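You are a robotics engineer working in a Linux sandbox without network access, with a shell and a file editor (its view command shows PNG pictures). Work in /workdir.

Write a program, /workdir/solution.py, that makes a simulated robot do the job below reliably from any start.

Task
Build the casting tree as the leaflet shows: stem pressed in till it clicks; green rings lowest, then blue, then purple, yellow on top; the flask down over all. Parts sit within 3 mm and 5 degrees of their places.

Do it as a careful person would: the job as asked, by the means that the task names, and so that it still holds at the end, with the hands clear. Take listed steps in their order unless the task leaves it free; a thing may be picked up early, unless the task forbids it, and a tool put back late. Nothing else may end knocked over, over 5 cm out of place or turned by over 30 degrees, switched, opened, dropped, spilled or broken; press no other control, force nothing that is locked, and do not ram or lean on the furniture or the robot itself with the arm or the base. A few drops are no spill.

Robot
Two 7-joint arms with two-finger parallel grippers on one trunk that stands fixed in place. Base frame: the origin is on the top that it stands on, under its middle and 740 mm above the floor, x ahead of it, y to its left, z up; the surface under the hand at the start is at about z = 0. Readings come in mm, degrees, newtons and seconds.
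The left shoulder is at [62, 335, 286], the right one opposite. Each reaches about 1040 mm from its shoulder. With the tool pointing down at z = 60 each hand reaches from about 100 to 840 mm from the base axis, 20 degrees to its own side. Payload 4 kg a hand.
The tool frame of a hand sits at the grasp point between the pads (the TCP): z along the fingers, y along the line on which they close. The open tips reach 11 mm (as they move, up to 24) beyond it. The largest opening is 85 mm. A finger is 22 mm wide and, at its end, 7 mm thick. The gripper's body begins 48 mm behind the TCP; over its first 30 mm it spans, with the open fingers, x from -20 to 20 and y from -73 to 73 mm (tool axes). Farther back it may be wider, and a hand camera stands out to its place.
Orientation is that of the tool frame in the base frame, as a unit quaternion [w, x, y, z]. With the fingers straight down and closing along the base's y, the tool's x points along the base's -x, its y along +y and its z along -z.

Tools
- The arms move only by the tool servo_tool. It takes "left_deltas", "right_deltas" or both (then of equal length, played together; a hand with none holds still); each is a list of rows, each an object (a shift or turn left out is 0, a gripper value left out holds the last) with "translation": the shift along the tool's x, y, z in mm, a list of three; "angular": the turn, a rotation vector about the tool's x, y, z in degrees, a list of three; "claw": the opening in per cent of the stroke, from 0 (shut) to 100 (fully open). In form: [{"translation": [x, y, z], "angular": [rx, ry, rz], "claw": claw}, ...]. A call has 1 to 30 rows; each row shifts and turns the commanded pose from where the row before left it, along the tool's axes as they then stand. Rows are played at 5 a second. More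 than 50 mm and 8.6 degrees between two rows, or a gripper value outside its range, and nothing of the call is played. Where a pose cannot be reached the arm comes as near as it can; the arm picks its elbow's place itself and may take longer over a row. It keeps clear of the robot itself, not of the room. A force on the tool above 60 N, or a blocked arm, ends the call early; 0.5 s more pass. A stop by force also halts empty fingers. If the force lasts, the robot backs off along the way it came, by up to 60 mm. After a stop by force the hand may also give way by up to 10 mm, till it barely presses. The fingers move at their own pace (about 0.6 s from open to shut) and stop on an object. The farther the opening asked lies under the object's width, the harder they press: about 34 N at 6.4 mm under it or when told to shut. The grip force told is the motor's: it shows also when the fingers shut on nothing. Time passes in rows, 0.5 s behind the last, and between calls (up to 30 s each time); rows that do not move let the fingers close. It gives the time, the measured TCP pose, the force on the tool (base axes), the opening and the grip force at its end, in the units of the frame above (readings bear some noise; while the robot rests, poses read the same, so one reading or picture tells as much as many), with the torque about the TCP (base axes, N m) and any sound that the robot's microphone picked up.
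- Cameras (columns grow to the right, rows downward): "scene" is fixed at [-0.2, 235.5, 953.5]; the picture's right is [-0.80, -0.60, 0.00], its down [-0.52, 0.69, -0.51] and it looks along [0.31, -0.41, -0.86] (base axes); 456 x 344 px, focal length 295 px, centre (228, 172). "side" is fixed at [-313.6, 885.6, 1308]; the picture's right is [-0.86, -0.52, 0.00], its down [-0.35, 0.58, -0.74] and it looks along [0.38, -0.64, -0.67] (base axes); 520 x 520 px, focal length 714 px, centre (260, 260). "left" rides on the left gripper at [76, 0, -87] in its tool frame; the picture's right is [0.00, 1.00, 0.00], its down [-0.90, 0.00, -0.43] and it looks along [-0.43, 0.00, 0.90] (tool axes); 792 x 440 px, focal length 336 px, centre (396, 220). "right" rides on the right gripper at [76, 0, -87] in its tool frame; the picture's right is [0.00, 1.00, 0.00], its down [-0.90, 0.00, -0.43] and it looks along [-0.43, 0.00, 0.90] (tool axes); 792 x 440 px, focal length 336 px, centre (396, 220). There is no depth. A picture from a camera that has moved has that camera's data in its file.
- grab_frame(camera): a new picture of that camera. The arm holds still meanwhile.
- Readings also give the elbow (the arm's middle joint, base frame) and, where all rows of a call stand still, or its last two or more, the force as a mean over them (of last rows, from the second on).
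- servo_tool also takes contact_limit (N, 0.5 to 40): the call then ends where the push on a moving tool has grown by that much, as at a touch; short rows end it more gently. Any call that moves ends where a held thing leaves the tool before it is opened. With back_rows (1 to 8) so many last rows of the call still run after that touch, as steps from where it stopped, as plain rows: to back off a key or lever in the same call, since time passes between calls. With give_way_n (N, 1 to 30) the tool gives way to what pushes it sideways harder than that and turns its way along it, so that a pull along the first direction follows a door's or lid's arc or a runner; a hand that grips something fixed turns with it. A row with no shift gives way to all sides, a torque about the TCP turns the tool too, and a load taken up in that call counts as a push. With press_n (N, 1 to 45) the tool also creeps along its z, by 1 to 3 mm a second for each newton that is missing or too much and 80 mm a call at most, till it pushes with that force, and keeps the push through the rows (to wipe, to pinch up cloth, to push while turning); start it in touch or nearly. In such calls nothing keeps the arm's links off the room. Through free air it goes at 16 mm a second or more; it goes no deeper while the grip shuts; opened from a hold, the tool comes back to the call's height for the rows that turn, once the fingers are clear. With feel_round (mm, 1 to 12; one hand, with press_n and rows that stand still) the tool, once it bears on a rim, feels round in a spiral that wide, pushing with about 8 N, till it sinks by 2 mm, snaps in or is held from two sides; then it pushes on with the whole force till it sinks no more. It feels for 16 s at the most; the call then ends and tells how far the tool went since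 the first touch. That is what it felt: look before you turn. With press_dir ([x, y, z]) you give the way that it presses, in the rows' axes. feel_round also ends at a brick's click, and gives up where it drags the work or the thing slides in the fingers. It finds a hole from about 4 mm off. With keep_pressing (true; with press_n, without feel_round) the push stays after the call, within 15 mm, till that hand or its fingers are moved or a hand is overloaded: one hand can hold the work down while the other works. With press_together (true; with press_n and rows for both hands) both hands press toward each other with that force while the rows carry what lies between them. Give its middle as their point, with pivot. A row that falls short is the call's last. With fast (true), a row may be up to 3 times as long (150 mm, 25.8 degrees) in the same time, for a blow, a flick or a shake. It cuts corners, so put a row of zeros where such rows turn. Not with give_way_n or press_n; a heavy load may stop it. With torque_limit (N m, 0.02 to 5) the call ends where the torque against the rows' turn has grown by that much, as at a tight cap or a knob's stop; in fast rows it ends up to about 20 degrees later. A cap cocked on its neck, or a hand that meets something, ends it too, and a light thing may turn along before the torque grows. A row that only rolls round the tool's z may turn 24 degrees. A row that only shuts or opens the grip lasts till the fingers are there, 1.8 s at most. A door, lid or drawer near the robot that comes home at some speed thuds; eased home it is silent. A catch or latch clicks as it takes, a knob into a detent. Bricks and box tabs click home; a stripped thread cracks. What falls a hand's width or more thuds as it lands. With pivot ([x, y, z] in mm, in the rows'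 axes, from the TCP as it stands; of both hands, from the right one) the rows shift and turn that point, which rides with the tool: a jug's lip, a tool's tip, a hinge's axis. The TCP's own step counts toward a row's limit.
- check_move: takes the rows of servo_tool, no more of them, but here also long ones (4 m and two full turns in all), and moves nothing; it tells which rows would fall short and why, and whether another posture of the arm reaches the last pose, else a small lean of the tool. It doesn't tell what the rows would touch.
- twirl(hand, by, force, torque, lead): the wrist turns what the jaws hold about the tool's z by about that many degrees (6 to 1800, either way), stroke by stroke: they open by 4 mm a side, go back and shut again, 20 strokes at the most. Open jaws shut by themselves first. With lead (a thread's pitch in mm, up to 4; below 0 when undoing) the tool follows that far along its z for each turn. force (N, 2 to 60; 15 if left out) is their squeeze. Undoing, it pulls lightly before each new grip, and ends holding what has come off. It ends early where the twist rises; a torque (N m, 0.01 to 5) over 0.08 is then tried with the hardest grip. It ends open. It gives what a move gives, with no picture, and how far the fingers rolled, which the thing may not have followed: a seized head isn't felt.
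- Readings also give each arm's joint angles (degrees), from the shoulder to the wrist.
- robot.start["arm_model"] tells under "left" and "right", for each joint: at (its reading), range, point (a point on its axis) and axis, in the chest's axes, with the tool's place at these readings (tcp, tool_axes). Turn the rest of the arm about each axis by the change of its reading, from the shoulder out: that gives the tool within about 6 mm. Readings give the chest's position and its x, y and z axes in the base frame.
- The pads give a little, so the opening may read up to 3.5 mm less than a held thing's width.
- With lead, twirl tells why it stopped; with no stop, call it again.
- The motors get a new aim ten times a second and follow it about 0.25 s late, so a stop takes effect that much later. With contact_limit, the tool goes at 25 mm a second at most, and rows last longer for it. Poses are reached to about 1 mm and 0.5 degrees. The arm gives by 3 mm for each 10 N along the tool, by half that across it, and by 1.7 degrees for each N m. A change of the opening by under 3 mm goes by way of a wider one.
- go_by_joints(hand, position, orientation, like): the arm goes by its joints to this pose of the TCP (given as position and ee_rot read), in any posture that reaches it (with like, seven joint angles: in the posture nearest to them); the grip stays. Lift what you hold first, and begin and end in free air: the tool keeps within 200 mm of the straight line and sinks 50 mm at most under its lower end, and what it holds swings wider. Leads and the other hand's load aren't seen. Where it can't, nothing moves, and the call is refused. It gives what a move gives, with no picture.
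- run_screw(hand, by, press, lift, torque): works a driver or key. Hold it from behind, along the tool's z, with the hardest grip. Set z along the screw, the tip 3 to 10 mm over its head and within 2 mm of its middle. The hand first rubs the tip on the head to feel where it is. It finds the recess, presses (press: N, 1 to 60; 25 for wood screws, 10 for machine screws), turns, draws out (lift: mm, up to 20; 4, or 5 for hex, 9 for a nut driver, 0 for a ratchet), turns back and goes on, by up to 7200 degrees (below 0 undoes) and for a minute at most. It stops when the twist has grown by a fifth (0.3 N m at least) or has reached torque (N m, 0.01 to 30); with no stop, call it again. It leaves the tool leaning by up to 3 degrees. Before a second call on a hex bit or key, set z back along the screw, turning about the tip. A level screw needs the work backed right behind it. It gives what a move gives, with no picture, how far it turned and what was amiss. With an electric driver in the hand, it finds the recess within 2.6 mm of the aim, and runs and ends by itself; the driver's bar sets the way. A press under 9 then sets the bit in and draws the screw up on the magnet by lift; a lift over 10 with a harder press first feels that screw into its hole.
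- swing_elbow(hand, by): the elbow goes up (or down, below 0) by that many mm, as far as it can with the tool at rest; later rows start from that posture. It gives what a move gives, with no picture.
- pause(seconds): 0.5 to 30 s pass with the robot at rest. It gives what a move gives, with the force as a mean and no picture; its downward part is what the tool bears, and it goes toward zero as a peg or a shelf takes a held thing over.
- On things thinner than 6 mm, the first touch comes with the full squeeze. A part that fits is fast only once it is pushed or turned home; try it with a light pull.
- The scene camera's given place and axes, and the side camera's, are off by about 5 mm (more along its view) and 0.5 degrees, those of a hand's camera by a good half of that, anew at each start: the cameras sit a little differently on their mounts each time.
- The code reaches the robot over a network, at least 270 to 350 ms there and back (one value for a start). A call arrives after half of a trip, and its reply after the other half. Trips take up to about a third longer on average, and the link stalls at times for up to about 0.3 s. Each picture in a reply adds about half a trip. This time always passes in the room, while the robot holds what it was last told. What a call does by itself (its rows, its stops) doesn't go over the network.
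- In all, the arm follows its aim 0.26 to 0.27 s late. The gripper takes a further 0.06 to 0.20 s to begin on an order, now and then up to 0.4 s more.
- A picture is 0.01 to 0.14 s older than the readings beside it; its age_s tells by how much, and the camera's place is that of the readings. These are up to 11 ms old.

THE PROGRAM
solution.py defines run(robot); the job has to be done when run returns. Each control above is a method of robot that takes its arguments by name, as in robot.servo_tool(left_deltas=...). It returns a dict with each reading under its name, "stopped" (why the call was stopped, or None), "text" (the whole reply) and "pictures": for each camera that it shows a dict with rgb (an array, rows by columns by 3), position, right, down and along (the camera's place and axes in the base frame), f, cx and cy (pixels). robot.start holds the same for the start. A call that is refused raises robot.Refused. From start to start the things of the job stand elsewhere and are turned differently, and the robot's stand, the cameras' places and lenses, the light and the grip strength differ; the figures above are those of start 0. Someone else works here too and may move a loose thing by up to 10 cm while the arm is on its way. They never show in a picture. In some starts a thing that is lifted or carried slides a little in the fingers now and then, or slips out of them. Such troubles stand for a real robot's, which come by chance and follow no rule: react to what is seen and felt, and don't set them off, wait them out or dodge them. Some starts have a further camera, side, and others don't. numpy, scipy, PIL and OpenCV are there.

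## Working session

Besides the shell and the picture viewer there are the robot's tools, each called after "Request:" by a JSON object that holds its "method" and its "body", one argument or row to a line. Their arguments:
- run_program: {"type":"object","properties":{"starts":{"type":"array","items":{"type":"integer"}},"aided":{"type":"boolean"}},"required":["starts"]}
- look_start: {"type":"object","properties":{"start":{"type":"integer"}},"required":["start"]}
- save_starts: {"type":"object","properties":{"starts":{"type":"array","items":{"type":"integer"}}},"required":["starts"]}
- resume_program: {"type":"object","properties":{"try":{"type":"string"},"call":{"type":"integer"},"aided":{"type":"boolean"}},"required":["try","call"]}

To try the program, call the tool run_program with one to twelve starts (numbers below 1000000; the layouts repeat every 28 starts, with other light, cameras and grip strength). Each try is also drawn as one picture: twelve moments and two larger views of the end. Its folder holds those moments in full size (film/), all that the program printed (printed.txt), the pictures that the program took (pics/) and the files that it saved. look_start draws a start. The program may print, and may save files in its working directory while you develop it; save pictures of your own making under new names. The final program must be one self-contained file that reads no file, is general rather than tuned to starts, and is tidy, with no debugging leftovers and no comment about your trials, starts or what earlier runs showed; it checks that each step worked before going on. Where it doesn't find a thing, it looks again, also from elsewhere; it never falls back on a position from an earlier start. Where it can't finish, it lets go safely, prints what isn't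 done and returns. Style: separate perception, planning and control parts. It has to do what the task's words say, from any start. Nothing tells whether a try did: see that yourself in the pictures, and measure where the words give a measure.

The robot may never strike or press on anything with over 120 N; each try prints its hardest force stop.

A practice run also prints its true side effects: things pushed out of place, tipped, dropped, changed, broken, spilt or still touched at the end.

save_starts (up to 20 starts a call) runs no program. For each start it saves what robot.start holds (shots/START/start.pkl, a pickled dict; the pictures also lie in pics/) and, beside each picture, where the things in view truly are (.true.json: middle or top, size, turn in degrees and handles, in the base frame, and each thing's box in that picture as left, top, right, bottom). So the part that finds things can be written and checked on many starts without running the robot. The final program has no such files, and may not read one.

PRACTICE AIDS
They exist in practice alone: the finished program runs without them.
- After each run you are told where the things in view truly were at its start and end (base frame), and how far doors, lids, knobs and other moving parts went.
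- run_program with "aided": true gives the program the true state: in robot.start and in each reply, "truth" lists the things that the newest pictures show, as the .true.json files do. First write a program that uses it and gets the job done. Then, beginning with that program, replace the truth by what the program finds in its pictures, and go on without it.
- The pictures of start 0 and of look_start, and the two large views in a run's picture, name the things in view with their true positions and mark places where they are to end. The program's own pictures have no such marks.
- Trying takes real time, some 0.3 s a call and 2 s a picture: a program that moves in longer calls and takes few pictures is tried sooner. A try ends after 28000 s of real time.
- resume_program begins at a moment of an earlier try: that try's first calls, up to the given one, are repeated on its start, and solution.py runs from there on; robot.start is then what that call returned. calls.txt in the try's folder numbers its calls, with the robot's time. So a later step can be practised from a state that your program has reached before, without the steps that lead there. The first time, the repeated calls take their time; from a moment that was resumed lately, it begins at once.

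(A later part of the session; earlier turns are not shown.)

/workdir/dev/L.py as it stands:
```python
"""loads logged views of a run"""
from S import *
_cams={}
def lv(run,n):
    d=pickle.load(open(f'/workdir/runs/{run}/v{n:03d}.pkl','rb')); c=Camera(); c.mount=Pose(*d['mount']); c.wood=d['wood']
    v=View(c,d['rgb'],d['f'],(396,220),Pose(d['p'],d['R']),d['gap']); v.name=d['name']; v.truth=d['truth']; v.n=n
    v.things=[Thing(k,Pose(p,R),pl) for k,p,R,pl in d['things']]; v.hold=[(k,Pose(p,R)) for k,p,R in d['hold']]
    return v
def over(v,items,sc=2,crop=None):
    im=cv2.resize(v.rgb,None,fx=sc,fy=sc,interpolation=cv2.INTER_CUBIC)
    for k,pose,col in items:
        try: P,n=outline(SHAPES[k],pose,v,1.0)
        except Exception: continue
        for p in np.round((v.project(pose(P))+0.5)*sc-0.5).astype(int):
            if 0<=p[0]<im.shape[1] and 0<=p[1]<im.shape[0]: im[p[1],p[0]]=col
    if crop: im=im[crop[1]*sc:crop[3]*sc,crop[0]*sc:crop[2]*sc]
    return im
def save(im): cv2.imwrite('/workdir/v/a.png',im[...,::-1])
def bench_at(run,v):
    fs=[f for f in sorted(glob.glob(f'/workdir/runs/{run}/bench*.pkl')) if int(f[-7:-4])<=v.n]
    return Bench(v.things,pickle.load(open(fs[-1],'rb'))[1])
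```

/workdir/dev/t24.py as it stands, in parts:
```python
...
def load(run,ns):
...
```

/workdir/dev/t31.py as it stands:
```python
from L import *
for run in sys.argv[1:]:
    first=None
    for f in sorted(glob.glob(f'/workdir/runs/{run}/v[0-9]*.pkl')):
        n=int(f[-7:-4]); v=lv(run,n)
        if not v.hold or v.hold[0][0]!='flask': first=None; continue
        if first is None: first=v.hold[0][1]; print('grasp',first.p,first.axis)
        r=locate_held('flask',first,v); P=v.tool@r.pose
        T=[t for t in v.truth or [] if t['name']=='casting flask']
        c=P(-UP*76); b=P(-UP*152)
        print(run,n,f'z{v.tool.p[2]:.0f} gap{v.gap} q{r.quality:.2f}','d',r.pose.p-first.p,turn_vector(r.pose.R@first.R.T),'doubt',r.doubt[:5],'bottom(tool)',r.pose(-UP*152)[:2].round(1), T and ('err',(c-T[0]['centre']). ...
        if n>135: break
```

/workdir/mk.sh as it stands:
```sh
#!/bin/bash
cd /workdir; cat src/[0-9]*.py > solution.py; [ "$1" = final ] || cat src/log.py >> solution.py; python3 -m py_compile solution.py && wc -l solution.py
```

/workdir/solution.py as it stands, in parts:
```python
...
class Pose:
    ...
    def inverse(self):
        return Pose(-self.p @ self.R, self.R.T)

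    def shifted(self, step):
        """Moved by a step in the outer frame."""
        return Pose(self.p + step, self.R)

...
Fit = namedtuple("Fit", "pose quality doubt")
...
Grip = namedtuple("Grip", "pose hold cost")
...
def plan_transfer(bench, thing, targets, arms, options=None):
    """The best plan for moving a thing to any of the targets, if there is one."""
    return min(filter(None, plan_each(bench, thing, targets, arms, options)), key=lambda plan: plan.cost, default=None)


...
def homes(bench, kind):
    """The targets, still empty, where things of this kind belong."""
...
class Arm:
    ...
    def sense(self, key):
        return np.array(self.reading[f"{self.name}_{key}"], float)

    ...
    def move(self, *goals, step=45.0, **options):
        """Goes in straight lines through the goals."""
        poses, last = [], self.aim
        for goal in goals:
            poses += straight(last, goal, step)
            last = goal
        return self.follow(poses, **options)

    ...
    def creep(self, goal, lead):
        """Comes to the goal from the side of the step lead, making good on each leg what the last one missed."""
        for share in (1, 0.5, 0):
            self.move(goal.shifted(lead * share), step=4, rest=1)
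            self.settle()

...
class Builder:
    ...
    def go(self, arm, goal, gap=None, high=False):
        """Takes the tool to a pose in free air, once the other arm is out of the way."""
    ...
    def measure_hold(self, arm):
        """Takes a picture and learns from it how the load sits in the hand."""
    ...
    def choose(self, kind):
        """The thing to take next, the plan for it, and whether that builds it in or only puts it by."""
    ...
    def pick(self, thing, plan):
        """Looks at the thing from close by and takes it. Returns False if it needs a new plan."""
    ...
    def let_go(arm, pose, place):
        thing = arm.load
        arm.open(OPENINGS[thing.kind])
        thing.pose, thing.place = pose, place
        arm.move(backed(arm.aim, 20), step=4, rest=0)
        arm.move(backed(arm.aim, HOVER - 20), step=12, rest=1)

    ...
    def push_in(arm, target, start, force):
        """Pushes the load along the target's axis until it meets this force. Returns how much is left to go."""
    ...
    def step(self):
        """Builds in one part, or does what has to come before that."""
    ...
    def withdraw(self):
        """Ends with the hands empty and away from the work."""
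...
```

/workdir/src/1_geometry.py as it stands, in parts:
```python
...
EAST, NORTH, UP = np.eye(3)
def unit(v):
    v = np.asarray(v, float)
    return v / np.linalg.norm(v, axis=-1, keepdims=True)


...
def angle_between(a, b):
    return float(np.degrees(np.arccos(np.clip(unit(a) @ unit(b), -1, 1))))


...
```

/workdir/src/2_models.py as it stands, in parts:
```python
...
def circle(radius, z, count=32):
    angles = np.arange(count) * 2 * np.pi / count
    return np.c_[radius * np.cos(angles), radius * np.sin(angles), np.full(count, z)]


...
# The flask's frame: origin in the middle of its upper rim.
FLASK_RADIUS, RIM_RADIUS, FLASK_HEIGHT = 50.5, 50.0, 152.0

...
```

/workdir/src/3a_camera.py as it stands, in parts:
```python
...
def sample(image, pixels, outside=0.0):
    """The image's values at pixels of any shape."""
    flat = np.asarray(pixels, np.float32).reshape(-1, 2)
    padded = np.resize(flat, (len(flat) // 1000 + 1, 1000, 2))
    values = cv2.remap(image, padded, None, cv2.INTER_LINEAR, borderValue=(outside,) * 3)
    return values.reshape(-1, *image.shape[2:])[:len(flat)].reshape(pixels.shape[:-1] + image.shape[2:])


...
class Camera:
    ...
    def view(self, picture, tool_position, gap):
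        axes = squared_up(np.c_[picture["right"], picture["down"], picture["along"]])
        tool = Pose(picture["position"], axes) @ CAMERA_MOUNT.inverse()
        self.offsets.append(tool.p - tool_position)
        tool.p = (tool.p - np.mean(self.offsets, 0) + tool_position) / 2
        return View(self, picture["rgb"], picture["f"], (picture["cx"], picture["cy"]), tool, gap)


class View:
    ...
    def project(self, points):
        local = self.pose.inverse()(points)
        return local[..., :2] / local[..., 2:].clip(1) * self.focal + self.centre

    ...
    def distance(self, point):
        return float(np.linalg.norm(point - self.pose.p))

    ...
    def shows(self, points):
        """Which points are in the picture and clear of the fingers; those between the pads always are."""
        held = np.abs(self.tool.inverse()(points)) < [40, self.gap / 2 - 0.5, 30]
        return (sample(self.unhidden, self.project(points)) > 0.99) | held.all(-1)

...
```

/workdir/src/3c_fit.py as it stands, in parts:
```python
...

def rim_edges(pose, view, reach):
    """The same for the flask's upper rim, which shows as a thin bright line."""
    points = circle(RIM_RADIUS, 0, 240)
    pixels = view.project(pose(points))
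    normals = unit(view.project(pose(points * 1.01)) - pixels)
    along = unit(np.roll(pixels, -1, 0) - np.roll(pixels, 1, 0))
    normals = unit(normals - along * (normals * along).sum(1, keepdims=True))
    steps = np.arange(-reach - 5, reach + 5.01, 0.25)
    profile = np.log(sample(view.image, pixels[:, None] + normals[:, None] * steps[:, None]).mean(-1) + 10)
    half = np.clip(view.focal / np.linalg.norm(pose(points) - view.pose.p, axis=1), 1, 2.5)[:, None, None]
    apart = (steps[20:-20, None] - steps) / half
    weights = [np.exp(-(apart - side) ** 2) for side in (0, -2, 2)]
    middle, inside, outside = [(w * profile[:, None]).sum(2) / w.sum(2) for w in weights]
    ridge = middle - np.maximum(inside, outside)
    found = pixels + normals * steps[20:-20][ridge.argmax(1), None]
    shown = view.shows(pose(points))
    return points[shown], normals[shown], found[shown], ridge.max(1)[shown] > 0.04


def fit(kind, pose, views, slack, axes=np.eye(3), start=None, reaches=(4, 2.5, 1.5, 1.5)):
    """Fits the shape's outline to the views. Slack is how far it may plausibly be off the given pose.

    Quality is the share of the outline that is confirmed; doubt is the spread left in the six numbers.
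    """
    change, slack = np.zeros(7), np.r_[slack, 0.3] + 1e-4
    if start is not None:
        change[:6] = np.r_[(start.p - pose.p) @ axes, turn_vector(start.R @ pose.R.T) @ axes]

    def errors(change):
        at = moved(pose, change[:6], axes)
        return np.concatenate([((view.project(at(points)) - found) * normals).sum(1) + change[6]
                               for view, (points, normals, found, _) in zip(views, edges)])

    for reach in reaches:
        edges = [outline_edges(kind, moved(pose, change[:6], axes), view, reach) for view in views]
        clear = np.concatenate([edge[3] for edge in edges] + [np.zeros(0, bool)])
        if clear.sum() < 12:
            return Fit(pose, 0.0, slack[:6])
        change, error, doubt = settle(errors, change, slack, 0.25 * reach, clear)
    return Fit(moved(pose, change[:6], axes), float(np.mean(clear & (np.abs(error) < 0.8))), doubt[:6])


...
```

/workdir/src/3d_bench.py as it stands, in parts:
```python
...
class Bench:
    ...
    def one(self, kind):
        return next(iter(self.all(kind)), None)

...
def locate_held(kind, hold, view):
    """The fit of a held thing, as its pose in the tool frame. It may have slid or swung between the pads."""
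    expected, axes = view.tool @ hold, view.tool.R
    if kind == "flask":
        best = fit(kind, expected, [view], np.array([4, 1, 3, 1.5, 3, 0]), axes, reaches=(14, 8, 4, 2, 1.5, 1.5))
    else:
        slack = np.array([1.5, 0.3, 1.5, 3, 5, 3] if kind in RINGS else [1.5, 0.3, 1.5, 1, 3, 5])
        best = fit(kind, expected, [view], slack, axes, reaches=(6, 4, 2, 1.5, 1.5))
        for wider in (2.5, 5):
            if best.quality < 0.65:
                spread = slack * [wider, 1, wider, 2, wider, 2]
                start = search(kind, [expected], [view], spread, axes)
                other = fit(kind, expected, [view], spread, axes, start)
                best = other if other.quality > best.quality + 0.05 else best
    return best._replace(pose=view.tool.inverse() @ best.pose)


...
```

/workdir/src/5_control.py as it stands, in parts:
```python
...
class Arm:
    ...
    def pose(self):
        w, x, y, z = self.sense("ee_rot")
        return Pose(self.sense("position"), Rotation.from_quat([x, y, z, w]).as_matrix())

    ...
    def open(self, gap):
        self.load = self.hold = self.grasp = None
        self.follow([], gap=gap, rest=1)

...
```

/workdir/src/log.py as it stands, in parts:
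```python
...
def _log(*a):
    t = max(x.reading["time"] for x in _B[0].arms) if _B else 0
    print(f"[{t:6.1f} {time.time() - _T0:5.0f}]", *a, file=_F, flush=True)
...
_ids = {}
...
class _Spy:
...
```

View /workdir/v/a.png

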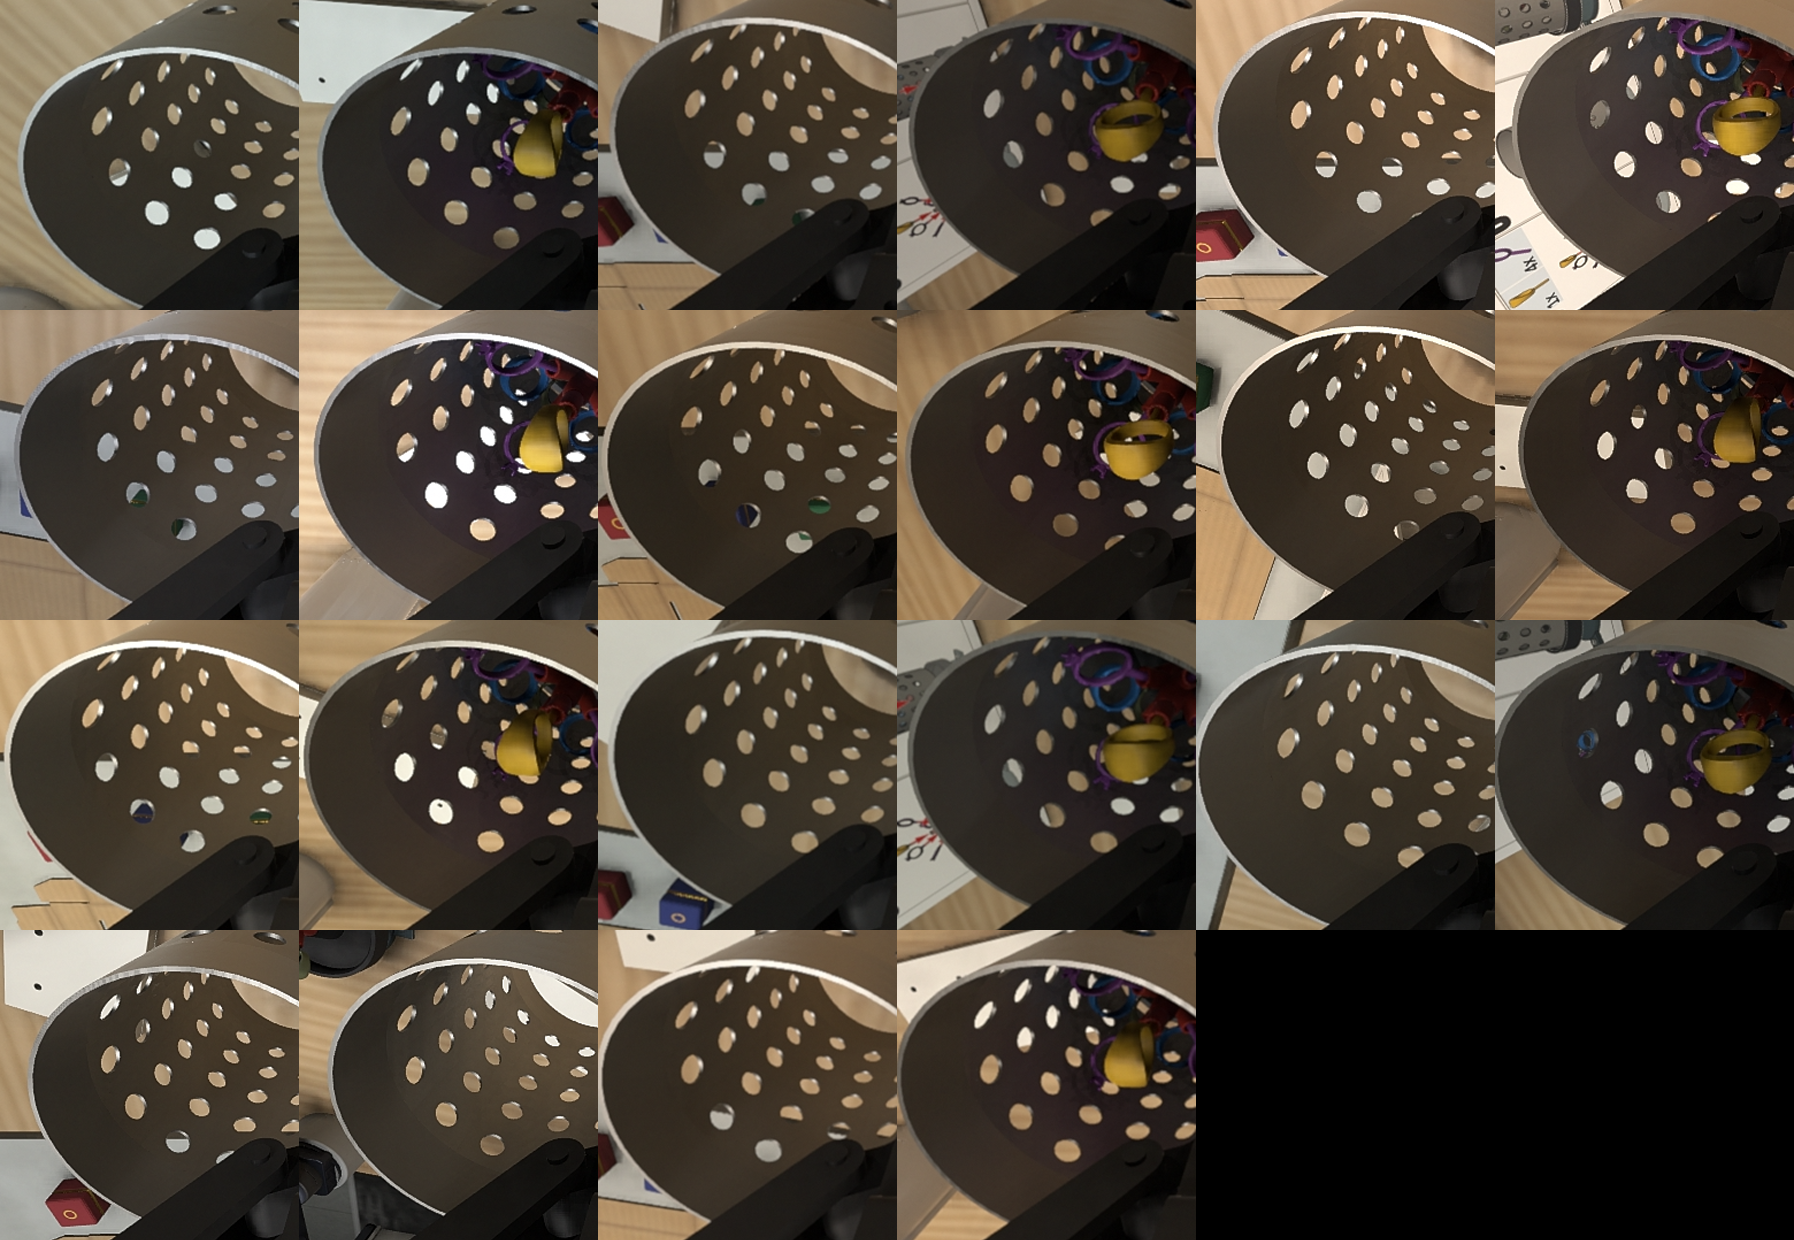

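```bash
cd /workdir; export OMP_NUM_THREADS=1 OPENBLAS_NUM_THREADS=1; python3 - <<'E'
import re
p='src/3c_fit.py'; s=open(p).read()
a=s.index('def rim_edges'); b=s.index('def fit(')
s=s[:a]+'''def rim_edges(pose, view, reach):
    """The same for the flask's upper rim: from afar a thin bright line, from close by the end of the dark inside."""
    close = view.distance(pose.p) < 190
    points = circle(MOUTH_RADIUS if close else RIM_RADIUS, 0, 240)
    pixels = view.project(pose(points))
    normals = unit(view.project(pose(points * 1.01)) - pixels)
    along = unit(np.roll(pixels, -1, 0) - np.roll(pixels, 1, 0))
    normals = unit(normals - along * (normals * along).sum(1, keepdims=True))
    steps = np.arange(-reach - 5, reach + 5.01, 0.25)
    profile = np.log(sample(view.image, pixels[:, None] + normals[:, None] * steps[:, None]).mean(-1) + 10)
    half = np.clip(view.focal / np.linalg.norm(pose(points) - view.pose.p, axis=1), 1, 2.5)[:, None, None]

    def brightness(offset, width):
        weights = np.exp(-((steps - steps[20:-20, None] - offset) / width) ** 2)
        return (weights * profile[:, None]).sum(-1) / weights.sum(-1)

    if close:
        rise, inside = brightness(0.7, 0.7) - brightness(-0.7, 0.7), brightness(-3, 1.5)
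        score = np.tanh(5 * rise) - 2 * (inside - inside.min(1, keepdims=True))
        score[rise < ndimage.maximum_filter1d(rise, 7, axis=1)] = -1
    else:
        score = 10 * (brightness(0, half) - np.maximum(brightness(-2 * half, half), brightness(2 * half, half)))
    found = pixels + normals * steps[20:-20][score.argmax(1), None]
    shown = view.shows(pose(points))
    return points[shown], normals[shown], found[shown], score.max(1)[shown] > 0.4


'''+s[b:]
open(p,'w').write(s)
p='src/2_models.py'; s=open(p).read()
s=s.replace("FLASK_RADIUS, RIM_RADIUS, FLASK_HEIGHT = 50.5, 50.0, 152.0","FLASK_RADIUS, RIM_RADIUS, MOUTH_RADIUS, FLASK_HEIGHT = 50.5, 50.0, 49.2, 152.0")
open(p,'w').write(s)
E
cd dev; cat > t43.py <<'E'
import S
from L import *
import json
idx=json.load(open('flaskviews.json'))
if len(sys.argv)>1: S.MOUTH_RADIUS=float(sys.argv[1])
A=[]
for run,L in idx.items():
    E=[];prev=-9
    for n in L:
        v=lv(run,n)
        if n!=prev+1: first=v.hold[0][1]
        prev=n
        r=locate_held('flask',first,v); P=v.tool@r.pose
        T=[t for t in v.truth or [] if t['name']=='casting flask'][0]
        e=P(-UP*76)-T['centre']; side=np.sign(first.p[1]); et=e@v.tool.R*[1,side,-1]
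        E.append(np.r_[et,angle_between(P.axis,UP)-T['tilt'],T['tilt'],r.quality])
    if E: E=np.array(E); A.append(E.mean(0)); print(run,len(E),'mean',E.mean(0),'sd',E.std(0),'minq',E[:,5].min().round(2))
print(np.mean(A,0),np.std(A,0))
E
python3 t43.py
```

```text
018_start0 4 mean [ 0.07  0.21 -0.26  0.04  0.75  0.86] sd [0.42 0.32 0.11 0.18 0.43 0.05] minq 0.78
018_start1 8 mean [ 0.17  0.02 -0.36 -0.39  0.88  0.8 ] sd [0.26 0.3  0.51 0.44 0.33 0.08] minq 0.68
018_start13 4 mean [ 0.67 -0.24  0.28  0.22  0.25  0.88] sd [0.17 0.24 0.23 0.27 0.43 0.04] minq 0.83
018_start14 12 mean [ 0.28 -0.3   0.14  0.16  0.08  0.87] sd [0.27 0.38 0.35 0.14 0.28 0.04] minq 0.79
018_start18 19 mean [ 0.67 -0.01  1.13  0.4   0.11  0.81] sd [0.29 0.34 2.48 0.45 0.31 0.16] minq 0.52
018_start23 23 mean [ 0.6  -0.23  0.44  0.18  0.09  0.89] sd [0.24 0.3  0.26 0.13 0.28 0.03] minq 0.84
018_start3 4 mean [ 0.62 -0.3   0.12  0.16  0.25  0.87] sd [0.22 0.26 0.19 0.33 0.43 0.03] minq 0.84
018_start4 4 mean [ 0.27 -0.13 -0.06  0.05  0.25  0.85] sd [0.32 0.33 0.18 0.16 0.43 0.06] minq 0.77
018_start5 8 mean [ 0.49 -0.11  0.34 -0.01  0.38  0.9 ] sd [0.26 0.25 0.25 0.38 0.48 0.03] minq 0.86
018_start6 30 mean [ 0.58 -0.36  0.36  0.08  0.27  0.87] sd [0.25 0.33 0.31 0.3  0.44 0.05] minq 0.76
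018_start7 4 mean [ 0.62 -0.14 -0.49 -0.23  0.75  0.87] sd [0.22 0.14 0.22 0.42 0.43 0.04] minq 0.81
[ 0.46 -0.14  0.15  0.06  0.37  0.86] [0.21 0.16 0.43 0.21 0.27 0.03]
```

```bash
cd /workdir/dev; export OMP_NUM_THREADS=1 OPENBLAS_NUM_THREADS=1; python3 t31.py 018_start18 | cut -c1-200; grep -n "flask\|TROUBLE\|GONE" ../runs/018_start18/log.txt | cut -c1-170 | tail -22
```

```text
grasp [  0.02 -49.5   -4.6 ] [-0.  0. -1.]
018_start18 92 z178 gap3.5 q0.93 d [-0.45  0.61  0.65] [-0.48  0.01  0.  ] doubt [0.12 0.13 0.17 0.04 0.04] bottom(tool) [ -0.2 -47.6] ('err', array([-0.2,  0.8, -0.3]), 1, 0.6)
018_start18 93 z354 gap3.3 q0.54 d [-0.39 -0.79  4.99] [-1.5   0.68 -0.  ] doubt [0.16 0.18 0.36 0.08 0.06] bottom(tool) [  1.6 -46.3] ('err', array([-0.6,  0.5,  2.9]), 0, 1.0)
018_start18 94 z282 gap3.3 q0.88 d [0.23 0.85 7.9 ] [-0.68  0.31  0.  ] doubt [0.13 0.13 0.19 0.04 0.04] bottom(tool) [  1.3 -46.9] ('err', array([0.4, 0.5, 0.3]), 0, 0.3)
018_start18 95 z213 gap3.3 q0.89 d [0.1  0.71 8.03] [-0.71  0.35  0.  ] doubt [0.13 0.14 0.21 0.05 0.04] bottom(tool) [  1.2 -46.9] ('err', array([-0.1,  0.8, -0.7]), 0, 0.2)
018_start18 96 z210 gap3.3 q0.90 d [0.08 0.65 8.22] [-0.82  0.38  0.  ] doubt [0.13 0.14 0.21 0.05 0.04] bottom(tool) [  1.3 -46.7] ('err', array([-0.3,  1.1, -0.3]), 0, 0.4)
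018_start18 97 z361 gap3.3 q0.58 d [-0.42 -0.84  5.33] [-1.55  0.69 -0.  ] doubt [0.16 0.19 0.35 0.08 0.06] bottom(tool) [  1.6 -46.3] ('err', array([-0.6,  0.3,  2.4]), 0, 0.7)
018_start18 98 z288 gap3.3 q0.86 d [0.24 0.86 7.89] [-0.69  0.34  0.  ] doubt [0.13 0.13 0.19 0.04 0.04] bottom(tool) [  1.3 -46.8] ('err', array([0.3, 0.8, 0. ]), 0, 0.2)
018_start18 99 z215 gap3.3 q0.90 d [0.1  0.71 8.05] [-0.71  0.38  0.  ] doubt [0.13 0.14 0.2  0.05 0.04] bottom(tool) [  1.3 -46.9] ('err', array([ 0.3,  0.8, -0.3]), 0, 0.4)
018_start18 100 z210 gap3.3 q0.89 d [0.07 0.71 8.02] [-0.65  0.38  0.  ] doubt [0.13 0.14 0.21 0.05 0.04] bottom(tool) [  1.3 -47.1] ('err', array([-0.3,  1. , -0.1]), 0, 0.1)
018_start18 101 z360 gap3.3 q0.55 d [-0.37 -0.8   3.79] [-1.54  0.75 -0.  ] doubt [0.16 0.17 0.43 0.08 0.06] bottom(tool) [  1.8 -46.2] ('err', array([0.1, 0.6, 4.1]), 0, 1.3)
018_start18 102 z288 gap3.3 q0.87 d [0.23 0.85 7.91] [-0.68  0.35  0.  ] doubt [0.13 0.13 0.2  0.04 0.04] bottom(tool) [  1.4 -46.9] ('err', array([ 0.1,  0.5, -0.1]), 0, 0.4)
018_start18 103 z215 gap3.3 q0.88 d [0.11 0.73 8.01] [-0.71  0.4   0.  ] doubt [0.13 0.14 0.2  0.04 0.04] bottom(tool) [  1.4 -46.9] ('err', array([ 0.6,  0.9, -0.3]), 0, 0.5)
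018_start18 104 z209 gap3.3 q0.90 d [0.05 0.69 8.1 ] [-0.74  0.57  0.  ] doubt [0.13 0.14 0.21 0.05 0.04] bottom(tool) [  1.8 -46.9] ('err', array([-0. ,  0.7,  0.3]), 0, 0.2)
018_start18 105 z360 gap3.3 q0.56 d [-0.45 -0.73  3.49] [-1.56  0.97 -0.  ] doubt [0.16 0.19 0.36 0.08 0.06] bottom(tool) [  2.3 -46.1] ('err', array([-0.2,  0.7,  4.2]), 0, 1.1)
018_start18 106 z325 gap3.3 q0.52 d [-0.32 -0.68  3.28] [-1.92  0.85  0.  ] doubt [0.16 0.16 0.44 0.07 0.06] bottom(tool) [  2.1 -45.1] ('err', array([0.4, 0.4, 9.5]), 0, 1.0)
grasp [ -0.03 -49.5   -4.05] [ 0.01 -0.   -1.  ]
018_start18 142 z179 gap3.4 q0.87 d [-0.6   0.54  1.12] [-0.42  0.22 -0.  ] doubt [0.13 0.15 0.2  0.05 0.04] bottom(tool) [ -1.  -47.5] ('err', array([0.6, 0.3, 0.1]), 1, 0.5)
3:[ 111.1   301] STOCK missing [] [('base', [249.0, -50.0, -0.0]), ('stem', [110.0, 2.0, 110.0]), ('green', [197.0, 68.0, 35.0]), ('green', [195.0, 110.0, 35.0]), ('green
254:[1589.0  1976] CHOOSE flask [ 337. -398.  152.] right cost 1.8 hold [  0.  -49.5  -4. ] ax[ 0. -0. -1.] yaw90.0 to [249. -50. 186.] True
256:[1607.4  1991]  locate 91 flask ('q0.70', [0.2, 0.2, 0.8], np.float64(0.2), 'TRUE d[-0.1  0.3  0.3] yaw-77 tilt0 (mine 0.2)')
288:[1815.4  2277] TROUBLE the flask does not go down over the tree
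293:[1854.4  2330]  locate 107 flask ('q0.78', [-0.1, -0.8, 0.6], np.float64(0.2), 'TRUE d[0.5 0.9 0.7] yaw-95 tilt0 (mine 0.1)')
294:[1946.4  2427] STOCK missing [] [('base', [249.0, -50.0, -0.0]), ('flask', [370.0, -372.0, 151.0])]
312:[1981.8  2469] CHOOSE flask [ 370. -372.  151.] right cost 2.2 hold [  0.  -49.5  -4. ] ax[ 0. -0. -1.] yaw90.0 to [249. -50. 186.] True
314:[2010.3  2491]  GONE 124
315:[2010.3  2491]  locate 124 flask None
316:[2010.3  2491] TROUBLE the flask part is not where it was
317:[2103.5  2585] STOCK missing [] [('base', [249.0, -50.0, -0.0]), ('flask', [465.0, -395.0, 152.0])]
335:[2138.2  2625] CHOOSE flask [ 465. -395.  152.] right cost 2.1 hold [  0.  -49.5  -4. ] ax[ 0. -0. -1.] yaw90.0 to [249. -50. 186.] True
337:[2168.8  2649]  locate 141 flask ('q0.70', [0.4, 0.7, 1.1], np.float64(0.1), 'TRUE d[0.4 0.4 0.7] yaw-95 tilt0 (mine 0.1)')
349:[2261.0  2763]  flask ok TRUE d[-0.1 -0.8  0. ] yaw-95 tilt0 (mine 0.0)
```

```bash
cd /workdir; export OMP_NUM_THREADS=1 OPENBLAS_NUM_THREADS=1; python3 - <<'E'
p='src/3d_bench.py'; s=open(p).read()
s=s.replace('''        best = fit(kind, expected, [view], np.array([4, 1, 3, 1.5, 3, 0]), axes, reaches=(14, 8, 4, 2, 1.5, 1.5))
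''','''        best = Fit(expected, 0.0, None)
        for slide in (0, 7, -7, 14):
            if best.quality < 0.72:
                other = fit(kind, expected.shifted(slide * view.tool.axis), [view], np.array([4, 1, 3, 1.5, 3, 0]),
                            axes, reaches=(14, 8, 4, 2, 1.5, 1.5))
                best = other if other.quality > best.quality + 0.05 else best
''')
open(p,'w').write(s)
E
cat > src/t_flask.py <<'E'

def run(robot):
    b=Builder(_Spy(robot)); b.step()
    for _ in range(3):
        thing,plan,_b=b.choose('flask')
        if b.pick(thing,plan): break
    arm=plan.arm; b.measure_hold(arm)
    plan=plan_transfer(b.bench,thing,homes(b.bench,'flask'),[arm],[Grip(None,arm.hold,0)]); home=plan.target
    b.go(arm,(home@arm.hold.inverse()).shifted(UP*172))
    b.measure_hold(arm); arm.move((home@arm.hold.inverse()).shifted(UP*27),step=6,touch=2.5)
    near=unit((arm.pose.p-home.p)*[1,1,0]); tang=np.cross(UP,near); A=np.c_[near,tang,UP]
    _log('keys',list(arm.reading)); _log('base',home.p-b.bench.one('base').pose.p,[t for t in _ids['truth'] if 'base' in t['name']])
    for r,t in [(0,0),(1,0),(2,0),(3,0),(-1,0),(-2,0),(0,1),(0,-1),(0,2),(0,-2),(1,1),(1,-1),(1,2),(1,-2),(2,1.5),(2,-1.5),(0.5,0),(1.5,0),(1,0),(0,0)]:
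        b.measure_hold(arm); aim=home.shifted(r*near+t*tang); tool=aim@arm.hold.inverse()
        arm.creep(tool.shifted(UP*16),UP*6); F0,M0=arm.force,arm.sense('moment')
        bot=((arm.pose@arm.hold)(-UP*152)-home(-UP*152))@A
        left=b.push_in(arm,aim,0,8); F,M=arm.force-F0,arm.sense('moment')-M0
        rz=44-arm.pose.p[2]; c=np.array([(rz*F[0]-1000*M[1])/F[2],(1000*M[0]+rz*F[1])/F[2],0])+arm.pose.p-home.p
        _log('TRY',r,t,'bottom',bot[:2].round(1),'left',round(left,1),'F',(F@A).round(1),'M',(M@A).round(2),'contact',(c@A)[:2].round())
        arm.move(arm.aim.shifted(UP*(20-left)),step=4)
    b.measure_hold(arm); b.push_in(arm,home.shifted(near),16,8); b.let_go(arm,home,'built'); b.withdraw()
E
./mk.sh; cat src/t_flask.py >> solution.py; cd dev; python3 t43.py | tail -9
```

```text
1856 solution.py
018_start14 12 mean [ 0.28 -0.3   0.14  0.16  0.08  0.87] sd [0.27 0.38 0.35 0.14 0.28 0.04] minq 0.79
018_start18 19 mean [ 0.67 -0.12 -0.11  0.2   0.11  0.88] sd [0.31 0.28 0.25 0.24 0.31 0.03] minq 0.83
018_start23 23 mean [ 0.6  -0.23  0.44  0.18  0.09  0.89] sd [0.24 0.3  0.26 0.13 0.28 0.03] minq 0.84
018_start3 4 mean [ 0.62 -0.3   0.12  0.16  0.25  0.87] sd [0.22 0.26 0.19 0.33 0.43 0.03] minq 0.84
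018_start4 4 mean [ 0.27 -0.13 -0.06  0.05  0.25  0.85] sd [0.32 0.33 0.18 0.16 0.43 0.06] minq 0.77
018_start5 8 mean [ 0.49 -0.11  0.34 -0.01  0.38  0.9 ] sd [0.26 0.25 0.25 0.38 0.48 0.03] minq 0.86
018_start6 30 mean [ 0.58 -0.36  0.36  0.08  0.27  0.87] sd [0.25 0.33 0.31 0.3  0.44 0.05] minq 0.76
018_start7 4 mean [ 0.62 -0.14 -0.49 -0.23  0.75  0.87] sd [0.22 0.14 0.22 0.42 0.43 0.04] minq 0.81
[ 0.46 -0.15  0.04  0.04  0.37  0.87] [0.21 0.15 0.3  0.18 0.27 0.03]
```

Request:
{"method": "run_program", "body": {
  "starts": [6,14,1],
  "aided": true
}}

```text
start 6: the program ran to its end; ended at 677 s after 386 calls; force stops 0; side effects: none; picture: runs/020_start6/film.png
truly, at the start (base frame, mm): signet ring pattern middle [187.0, 189.0, 26.0], turned -64.0 degrees; signet ring pattern middle [200.0, 150.0, 26.0], turned -76.0 degrees; signet ring pattern middle [214.0, 110.0, 26.0], turned -68.0 degrees; signet ring pattern middle [227.0, 70.0, 26.0], turned -80.0 degrees; plain band pattern middle [230.0, 204.0, 25.0], turned -64.0 degrees; plain band pattern middle [244.0, 164.0, 25.0], turned -76.0 degrees; plain band pattern middle [257.0, 125.0, 25.0], turned -68.0 degrees; plain band pattern middle [271.0, 85.0, 25.0], turned -80.0 degrees; claw ring pattern middle [290.0, -213.0, 26.0], turned -104.0 degrees; claw ring pattern middle [274.0, -252.0, 26.0], turned -116.0 degrees; claw ring pattern middle [259.0, -292.0, 26.0], turned -108.0 degrees; claw ring pattern middle [244.0, -331.0, 26.0], turned -120.0 degrees; crest ring pattern middle [359.0, 37.0, 7.0], turned -28.0 degrees; casting flask middle [433.0, -306.0, 76.0], turned -95.0 degrees; wax stem middle [507.0, 179.0, 58.0], turned 84.0 degrees; casting tree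 leaflet middle [616.0, -74.0, 133.0], turned -86.0 degrees
truly, at the end (base frame, mm): signet ring pattern middle [187.0, 189.0, 26.0], turned -64.0 degrees; signet ring pattern middle [200.0, 150.0, 26.0], turned -76.0 degrees; signet ring pattern middle [214.0, 110.0, 26.0], turned -68.0 degrees; signet ring pattern middle [227.0, 70.0, 26.0], turned -80.0 degrees; plain band pattern middle [230.0, 204.0, 25.0], turned -64.0 degrees; plain band pattern middle [244.0, 164.0, 25.0], turned -76.0 degrees; plain band pattern middle [257.0, 125.0, 25.0], turned -68.0 degrees; plain band pattern middle [271.0, 85.0, 25.0], turned -80.0 degrees; claw ring pattern middle [290.0, -213.0, 26.0], turned -104.0 degrees; claw ring pattern middle [274.0, -252.0, 26.0], turned -116.0 degrees; claw ring pattern middle [259.0, -292.0, 26.0], turned -108.0 degrees; claw ring pattern middle [244.0, -331.0, 26.0], turned -120.0 degrees; crest ring pattern middle [359.0, 37.0, 7.0], turned -28.0 degrees; casting flask middle [348.0, -49.0, 110.0], turned 130.0 degrees; wax stem middle [349.0, -50.0, 96.0], turned 89.0 degrees; green case middle [359.0, -555.0, 13.0], turned -87.0 degrees

start 14: the program ran to its end; ended at 666 s after 383 calls; force stops 0; side effects: none; picture: runs/020_start14/film.png
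truly, at the start (base frame, mm): signet ring pattern middle [175.0, 209.0, 26.0], turned -52.0 degrees; signet ring pattern middle [197.0, 173.0, 26.0], turned -64.0 degrees; signet ring pattern middle [218.0, 137.0, 26.0], turned -56.0 degrees; signet ring pattern middle [240.0, 102.0, 26.0], turned -68.0 degrees; plain band pattern middle [214.0, 233.0, 25.0], turned -52.0 degrees; plain band pattern middle [236.0, 197.0, 25.0], turned -64.0 degrees; plain band pattern middle [258.0, 161.0, 25.0], turned -56.0 degrees; plain band pattern middle [280.0, 126.0, 25.0], turned -68.0 degrees; claw ring pattern middle [274.0, -100.0, 26.0], turned -84.0 degrees; claw ring pattern middle [273.0, -142.0, 26.0], turned -96.0 degrees; claw ring pattern middle [273.0, -184.0, 26.0], turned -88.0 degrees; claw ring pattern middle [272.0, -226.0, 26.0], turned -100.0 degrees; crest ring pattern middle [169.0, -175.0, 4.0], turned 131.0 degrees; casting flask middle [452.0, -262.0, 76.0], turned -151.0 degrees; wax stem middle [181.0, -58.0, 58.0], turned -45.0 degrees; casting tree leaflet middle [587.0, 163.0, 133.0], turned -90.0 degrees
truly, at the end (base frame, mm): signet ring pattern middle [175.0, 209.0, 26.0], turned -52.0 degrees; signet ring pattern middle [197.0, 173.0, 26.0], turned -64.0 degrees; signet ring pattern middle [218.0, 137.0, 26.0], turned -56.0 degrees; signet ring pattern middle [240.0, 102.0, 26.0], turned -68.0 degrees; plain band pattern middle [214.0, 233.0, 25.0], turned -52.0 degrees; plain band pattern middle [236.0, 197.0, 25.0], turned -64.0 degrees; plain band pattern middle [258.0, 161.0, 25.0], turned -56.0 degrees; plain band pattern middle [280.0, 126.0, 25.0], turned -68.0 degrees; claw ring pattern middle [274.0, -100.0, 26.0], turned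 -84.0 degrees; claw ring pattern middle [273.0, -142.0, 26.0], turned -96.0 degrees; claw ring pattern middle [273.0, -184.0, 26.0], turned -88.0 degrees; claw ring pattern middle [272.0, -226.0, 26.0], turned -100.0 degrees; crest ring pattern middle [169.0, -175.0, 4.0], turned 131.0 degrees; casting flask middle [348.0, 50.0, 110.0], turned 59.0 degrees; wax stem middle [349.0, 50.0, 96.0], turned -1.0 degrees; window frame middle [389.0, 495.0, 6.0], turned -90.0 degrees

start 1: the program ran to its end; ended at 694 s after 386 calls; force stops 0; side effects: none; picture: runs/020_start1/film.png
truly, at the start (base frame, mm): signet ring pattern middle [184.0, 117.0, 26.0], turned -91.0 degrees; signet ring pattern middle [179.0, 75.0, 26.0], turned -103.0 degrees; signet ring pattern middle [173.0, 34.0, 26.0], turned -95.0 degrees; signet ring pattern middle [168.0, -8.0, 26.0], turned -107.0 degrees; plain band pattern middle [230.0, 111.0, 25.0], turned -91.0 degrees; plain band pattern middle [224.0, 69.0, 25.0], turned -103.0 degrees; plain band pattern middle [219.0, 28.0, 25.0], turned -95.0 degrees; plain band pattern middle [213.0, -14.0, 25.0], turned -107.0 degrees; claw ring pattern middle [315.0, -219.0, 26.0], turned -106.0 degrees; claw ring pattern middle [298.0, -258.0, 26.0], turned -118.0 degrees; claw ring pattern middle [282.0, -296.0, 26.0], turned -110.0 degrees; claw ring pattern middle [265.0, -335.0, 26.0], turned -122.0 degrees; crest ring pattern middle [371.0, -160.0, 4.0], turned 95.0 degrees; casting flask middle [486.0, -365.0, 76.0], turned 53.0 degrees; wax stem middle [169.0, -160.0, 58.0], turned -176.0 degrees; stem rest middle [419.0, 100.0, 9.0], turned -90.0 degrees
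truly, at the end (base frame, mm): signet ring pattern middle [184.0, 117.0, 26.0], turned -91.0 degrees; signet ring pattern middle [179.0, 75.0, 26.0], turned -103.0 degrees; signet ring pattern middle [173.0, 34.0, 26.0], turned -95.0 degrees; signet ring pattern middle [168.0, -8.0, 26.0], turned -107.0 degrees; plain band pattern middle [230.0, 111.0, 25.0], turned -91.0 degrees; plain band pattern middle [224.0, 69.0, 25.0], turned -103.0 degrees; plain band pattern middle [219.0, 28.0, 25.0], turned -95.0 degrees; plain band pattern middle [213.0, -14.0, 25.0], turned -107.0 degrees; claw ring pattern middle [315.0, -219.0, 26.0], turned -106.0 degrees; claw ring pattern middle [298.0, -258.0, 26.0], turned -118.0 degrees; claw ring pattern middle [282.0, -296.0, 26.0], turned -110.0 degrees; claw ring pattern middle [265.0, -335.0, 26.0], turned -122.0 degrees; crest ring pattern middle [371.0, -160.0, 4.0], turned 95.0 degrees; casting flask middle [349.0, -50.0, 110.0], turned -83.0 degrees; wax stem middle [349.0, -50.0, 96.0], turned -88.0 degrees; green case middle [359.0, -555.0, 13.0], turned -87.0 degrees
```

```bash
cd /workdir/runs; grep -h "keys" 020_start6/log.txt | cut -c1-500; for s in 6 14 1; do echo $s; grep "TRY\|\] base" 020_start$s/log.txt | cut -c15-150; done
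```

```text
[ 284.2   334] keys ['stopped', 'text', 'time', 'left_position', 'left_ee_rot', 'left_force', 'left_mean force', 'left_moment', 'left_finger_gap', 'left_grip_force', 'left_joint angles', 'left_elbow', 'right_position', 'right_ee_rot', 'right_force', 'right_mean force', 'right_moment', 'right_finger_gap', 'right_grip_force', 'right_joint angles', 'right_elbow', "right joints allow a turn about the tool's z of", 'chest position', 'chest axes', 'truth', 'pictures']
6
 base [ -0.04   0.09 186.75] []
 TRY 0 0 bottom [-0.5 -0.5] left 0.5 F [0.  0.2 1.2] M [ 0.02 -0.02  0.04] contact [64. -6.]
 TRY 1 0 bottom [-0.7  0.9] left 0.3 F [-0.1  0.4  6.3] M [ 0.04  0.02 -0.01] contact [48. -3.]
 TRY 2 0 bottom [2.4 0.4] left 0.5 F [-1.1  0.   1.5] M [-0.01  0.13  0.03] contact [60. -6.]
 TRY 3 0 bottom [2.1 0.5] left 1.2 F [-0.8  0.4  1.2] M [ 0.03  0.07 -0.06] contact [ 88. -28.]
 TRY -1 0 bottom [-0.3 -0.5] left 10.6 F [0.2 0.1 0.2] M [ 0.04 -0.01  0.  ] contact [-40.  93.]
 TRY -2 0 bottom [-2.7 -0.5] left 11.5 F [ 0.2  0.2 -0.4] M [-0.04  0.03 -0.03] contact [191. 162.]
 TRY 0 1 bottom [0.2 0.1] left 9.9 F [ 0.3 -0.4  0.8] M [-0.06 -0.03  0.04] contact [22.  7.]
 TRY 0 -1 bottom [ 0.4 -1.4] left 10.1 F [0.2 0.4 0.6] M [0.05 0.05 0.05] contact [-75. -26.]
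 TRY 0 2 bottom [-0.5  2.3] left 10.3 F [-0.4 -0.5  0.9] M [-0.04  0.02  0.03] contact [103.  44.]
 TRY 0 -2 bottom [-0.2 -2.3] left 12.2 F [-0.7  0.7  0.8] M [ 0.06  0.11 -0.06] contact [ 43. -54.]
 TRY 1 1 bottom [1.  1.7] left 0.5 F [0.4 0.6 1.7] M [0.07 0.02 0.03] contact [10. -2.]
 TRY 1 -1 bottom [ 1.7 -1.2] left 0.5 F [-0.4  0.9  1. ] M [-0.01  0.09 -0.09] contact [  20. -128.]
 TRY 1 2 bottom [1.3 1.6] left 10.1 F [ 0.   0.2 -0.1] M [ 0.06  0.01 -0.01] contact [ 180. -422.]
 TRY 1 -2 bottom [ 0.3 -1.4] left 12.0 F [-0.4 -0.3  1.4] M [-0.08 -0.02 -0.01] contact [101. -26.]
 TRY 2 1.5 bottom [1.3 1.7] left 0.4 F [-0.8  0.3  1.5] M [ 0.06  0.13 -0.04] contact [39. 11.]
 TRY 2 -1.5 bottom [ 2.4 -1.6] left 10.6 F [-0.3  0.8  1.4] M [ 0.08  0.09 -0.04] contact [ 12. -34.]
 TRY 0.5 0 bottom [-0.4  0.2] left 0.5 F [-0.8  0.3  1.2] M [ 0.03  0.06 -0.07] contact [ 91. -16.]
 TRY 1.5 0 bottom [1.6 0.7] left 0.5 F [1.  2.5 6.8] M [ 0.   -0.01 -0.02] contact [ 30. -51.]
 TRY 1 0 bottom [ 1.4 -0.3] left 0.5 F [-0.2  0.2  1.7] M [ 0.06 -0.01 -0.04] contact [70. 21.]
 TRY 0 0 bottom [0.1 0.8] left 0.2 F [1.8 2.6 6.9] M [-0.04  0.03  0.01] contact [  8. -57.]
14
 base [ -0.23  -0.2  186.74] []
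 TRY 0 0 bottom [ 0.4 -0. ] left 9.0 F [ 0.7  0.2 -0.1] M [-0.02 -0.1  -0.04] contact [185. 802.]
 TRY 1 0 bottom [0.3 0.2] left 7.9 F [-0.2  0.4 -0.2] M [ 0.06  0.06 -0.02] contact [204.   2.]
 TRY 2 0 bottom [ 1.9 -1.1] left 0.3 F [ 1.2 -0.8  7.7] M [ 0.07 -0.11 -0.03] contact [43. 23.]
 TRY 3 0 bottom [2.7 0.4] left 0.6 F [-1.4  0.5  6.6] M [-0.04  0.24 -0.05] contact [ 45. -16.]
 TRY -1 0 bottom [-1.   0.2] left 9.6 F [0.3 0.2 0.9] M [-0.02  0.01 -0.07] contact [-15. -56.]
 TRY -2 0 bottom [-2.1  0. ] left 10.8 F [0.4 0.4 1.1] M [-0.04 -0.01  0.03] contact [  2. -90.]
 TRY 0 1 bottom [0.1 1.4] left 0.2 F [ 0.5 -0.5  3.6] M [0.03 0.06 0.04] contact [15. 27.]
 TRY 0 -1 bottom [0.1 0.2] left 9.4 F [-0.   0.4  0.7] M [ 0.06  0.05 -0.03] contact [-14.  12.]
 TRY 0 2 bottom [-1.   2.7] left 0.1 F [ 1.5 -1.2  7.4] M [ 0.13 -0.02 -0.03] contact [23. 43.]
 TRY 0 -2 bottom [-0.4 -1.2] left 11.6 F [1.4 0.2 2. ] M [-0.02 -0.09  0.06] contact [-10. -28.]
 TRY 1 1 bottom [0.8 1.1] left 0.3 F [ 0.4 -0.1  1.7] M [ 0.06 -0.06 -0.02] contact [48. 42.]
 TRY 1 -1 bottom [ 1.7 -1. ] left 0.3 F [0.5 0.8 6.9] M [-0.02 -0.02  0.02] contact [ 43. -20.]
 TRY 1 2 bottom [1.3 3.3] left 0.3 F [ 0.6 -1.3  6.3] M [ 0.08  0.03 -0.02] contact [31. 44.]
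 TRY 1 -2 bottom [ 0.4 -1.2] left 9.7 F [-0.2  1.4  1.9] M [ 0.17  0.05 -0.1 ] contact [ 36. -24.]
 TRY 2 1.5 bottom [1.4 1.3] left 0.4 F [-0.2  0.1  1.7] M [0.06 0.04 0.02] contact [41. 23.]
 TRY 2 -1.5 bottom [ 1.8 -2.7] left 10.1 F [-0.3  0.9  1.1] M [ 0.09  0.04 -0.03] contact [ 56. -41.]
 TRY 0.5 0 bottom [1.  0.6] left 0.1 F [1.  0.2 6. ] M [0.01 0.01 0.04] contact [25. -3.]
 TRY 1.5 0 bottom [ 1.9 -0.5] left 0.2 F [-0.1  0.3  6.2] M [0.06 0.02 0.04] contact [50.  5.]
 TRY 1 0 bottom [1.6 0.4] left 0.5 F [1.7 1.5 4.2] M [ 0.04 -0.02  0.01] contact [ -1. -42.]
 TRY 0 0 bottom [-0.2 -0.6] left 0.1 F [-0.1 -0.4  1.6] M [0.06 0.07 0.04] contact [18. 67.]
1
 base [  0.     0.1  186.83] []
 TRY 0 0 bottom [ 0.8 -0.9] left 9.2 F [0.  0.2 0.5] M [-0.05  0.02 -0.01] contact [  -2. -171.]
 TRY 1 0 bottom [ 1.3 -0.1] left 0.2 F [ 0.5 -0.9  4.1] M [0.06 0.13 0.  ] contact [ 2. 46.]
 TRY 2 0 bottom [1.7 0.6] left 0.2 F [-0.2  2.3  7.1] M [0.2  0.08 0.03] contact [ 44. -18.]
 TRY 3 0 bottom [ 3.7 -0.6] left 0.6 F [-0.7 -0.2  6.7] M [-0.01  0.12  0.  ] contact [47.  3.]
 TRY -1 0 bottom [-1.9 -1.6] left 9.2 F [ 0.  -0.1  0.7] M [0.01 0.01 0.03] contact [31. 27.]
 TRY -2 0 bottom [-1.6 -0.7] left 11.3 F [ 2.2 -0.8  2.5] M [-0.02 -0.05 -0.04] contact [-64.  38.]
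 TRY 0 1 bottom [-0.4  1. ] left 0.2 F [-0.1 -0.   1.4] M [ 0.04  0.06 -0.05] contact [12. 27.]
 TRY 0 -1 bottom [ 0.7 -0.1] left 9.8 F [2.3 1.6 3. ] M [ 0.15 -0.1   0.01] contact [-29. -28.]
 TRY 0 2 bottom [0.6 1.5] left 9.3 F [ 0.4 -0.2  0.9] M [ 0.01 -0.02  0.11] contact [ 2. 44.]
 TRY 0 -2 bottom [-0.1 -1.3] left 11.1 F [-0.2  0.3  0.7] M [0.05 0.08 0.02] contact [-18.  12.]
 TRY 1 1 bottom [1.8 1.8] left -0.1 F [-0.1  0.4  1.2] M [0.06 0.01 0.04] contact [45.  5.]
 TRY 1 -1 bottom [ 0.1 -0. ] left 10.9 F [0.  1.  0.8] M [ 0.18 -0.01  0.01] contact [53. 35.]
 TRY 1 2 bottom [1.2 1.9] left 10.6 F [-0.3 -1.1 -0.1] M [-0.11  0.03  0.06] contact [-109. -624.]
 TRY 1 -2 bottom [ 0.9 -2.2] left 10.9 F [-0.1  0.6  0.7] M [ 0.03 -0.   -0.04] contact [ 79. -99.]
 TRY 2 1.5 bottom [2.  1.8] left 0.2 F [-0.5 -0.   1.6] M [ 0.06  0.09 -0.02] contact [36. 41.]
 TRY 2 -1.5 bottom [ 1.6 -2.1] left 10.1 F [-0.9  0.3  1.7] M [0.04 0.16 0.03] contact [41. -5.]
 TRY 0.5 0 bottom [ 0.2 -0.9] left -0.2 F [-0.6  0.1  1.3] M [0.06 0.13 0.01] contact [14. 39.]
 TRY 1.5 0 bottom [ 1.6 -0.4] left 0.3 F [-0.2  0.1  1.5] M [0.04 0.06 0.05] contact [29. 15.]
 TRY 1 0 bottom [ 0.5 -0.3] left 0.2 F [ 0.4 -0.5  7. ] M [ 0.14 -0.04  0.  ] contact [48. 29.]
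 TRY 0 0 bottom [0.3 1.3] left 8.8 F [1.2 0.  0.7] M [-0.04 -0.1  -0.06] contact [-61. -67.]
```

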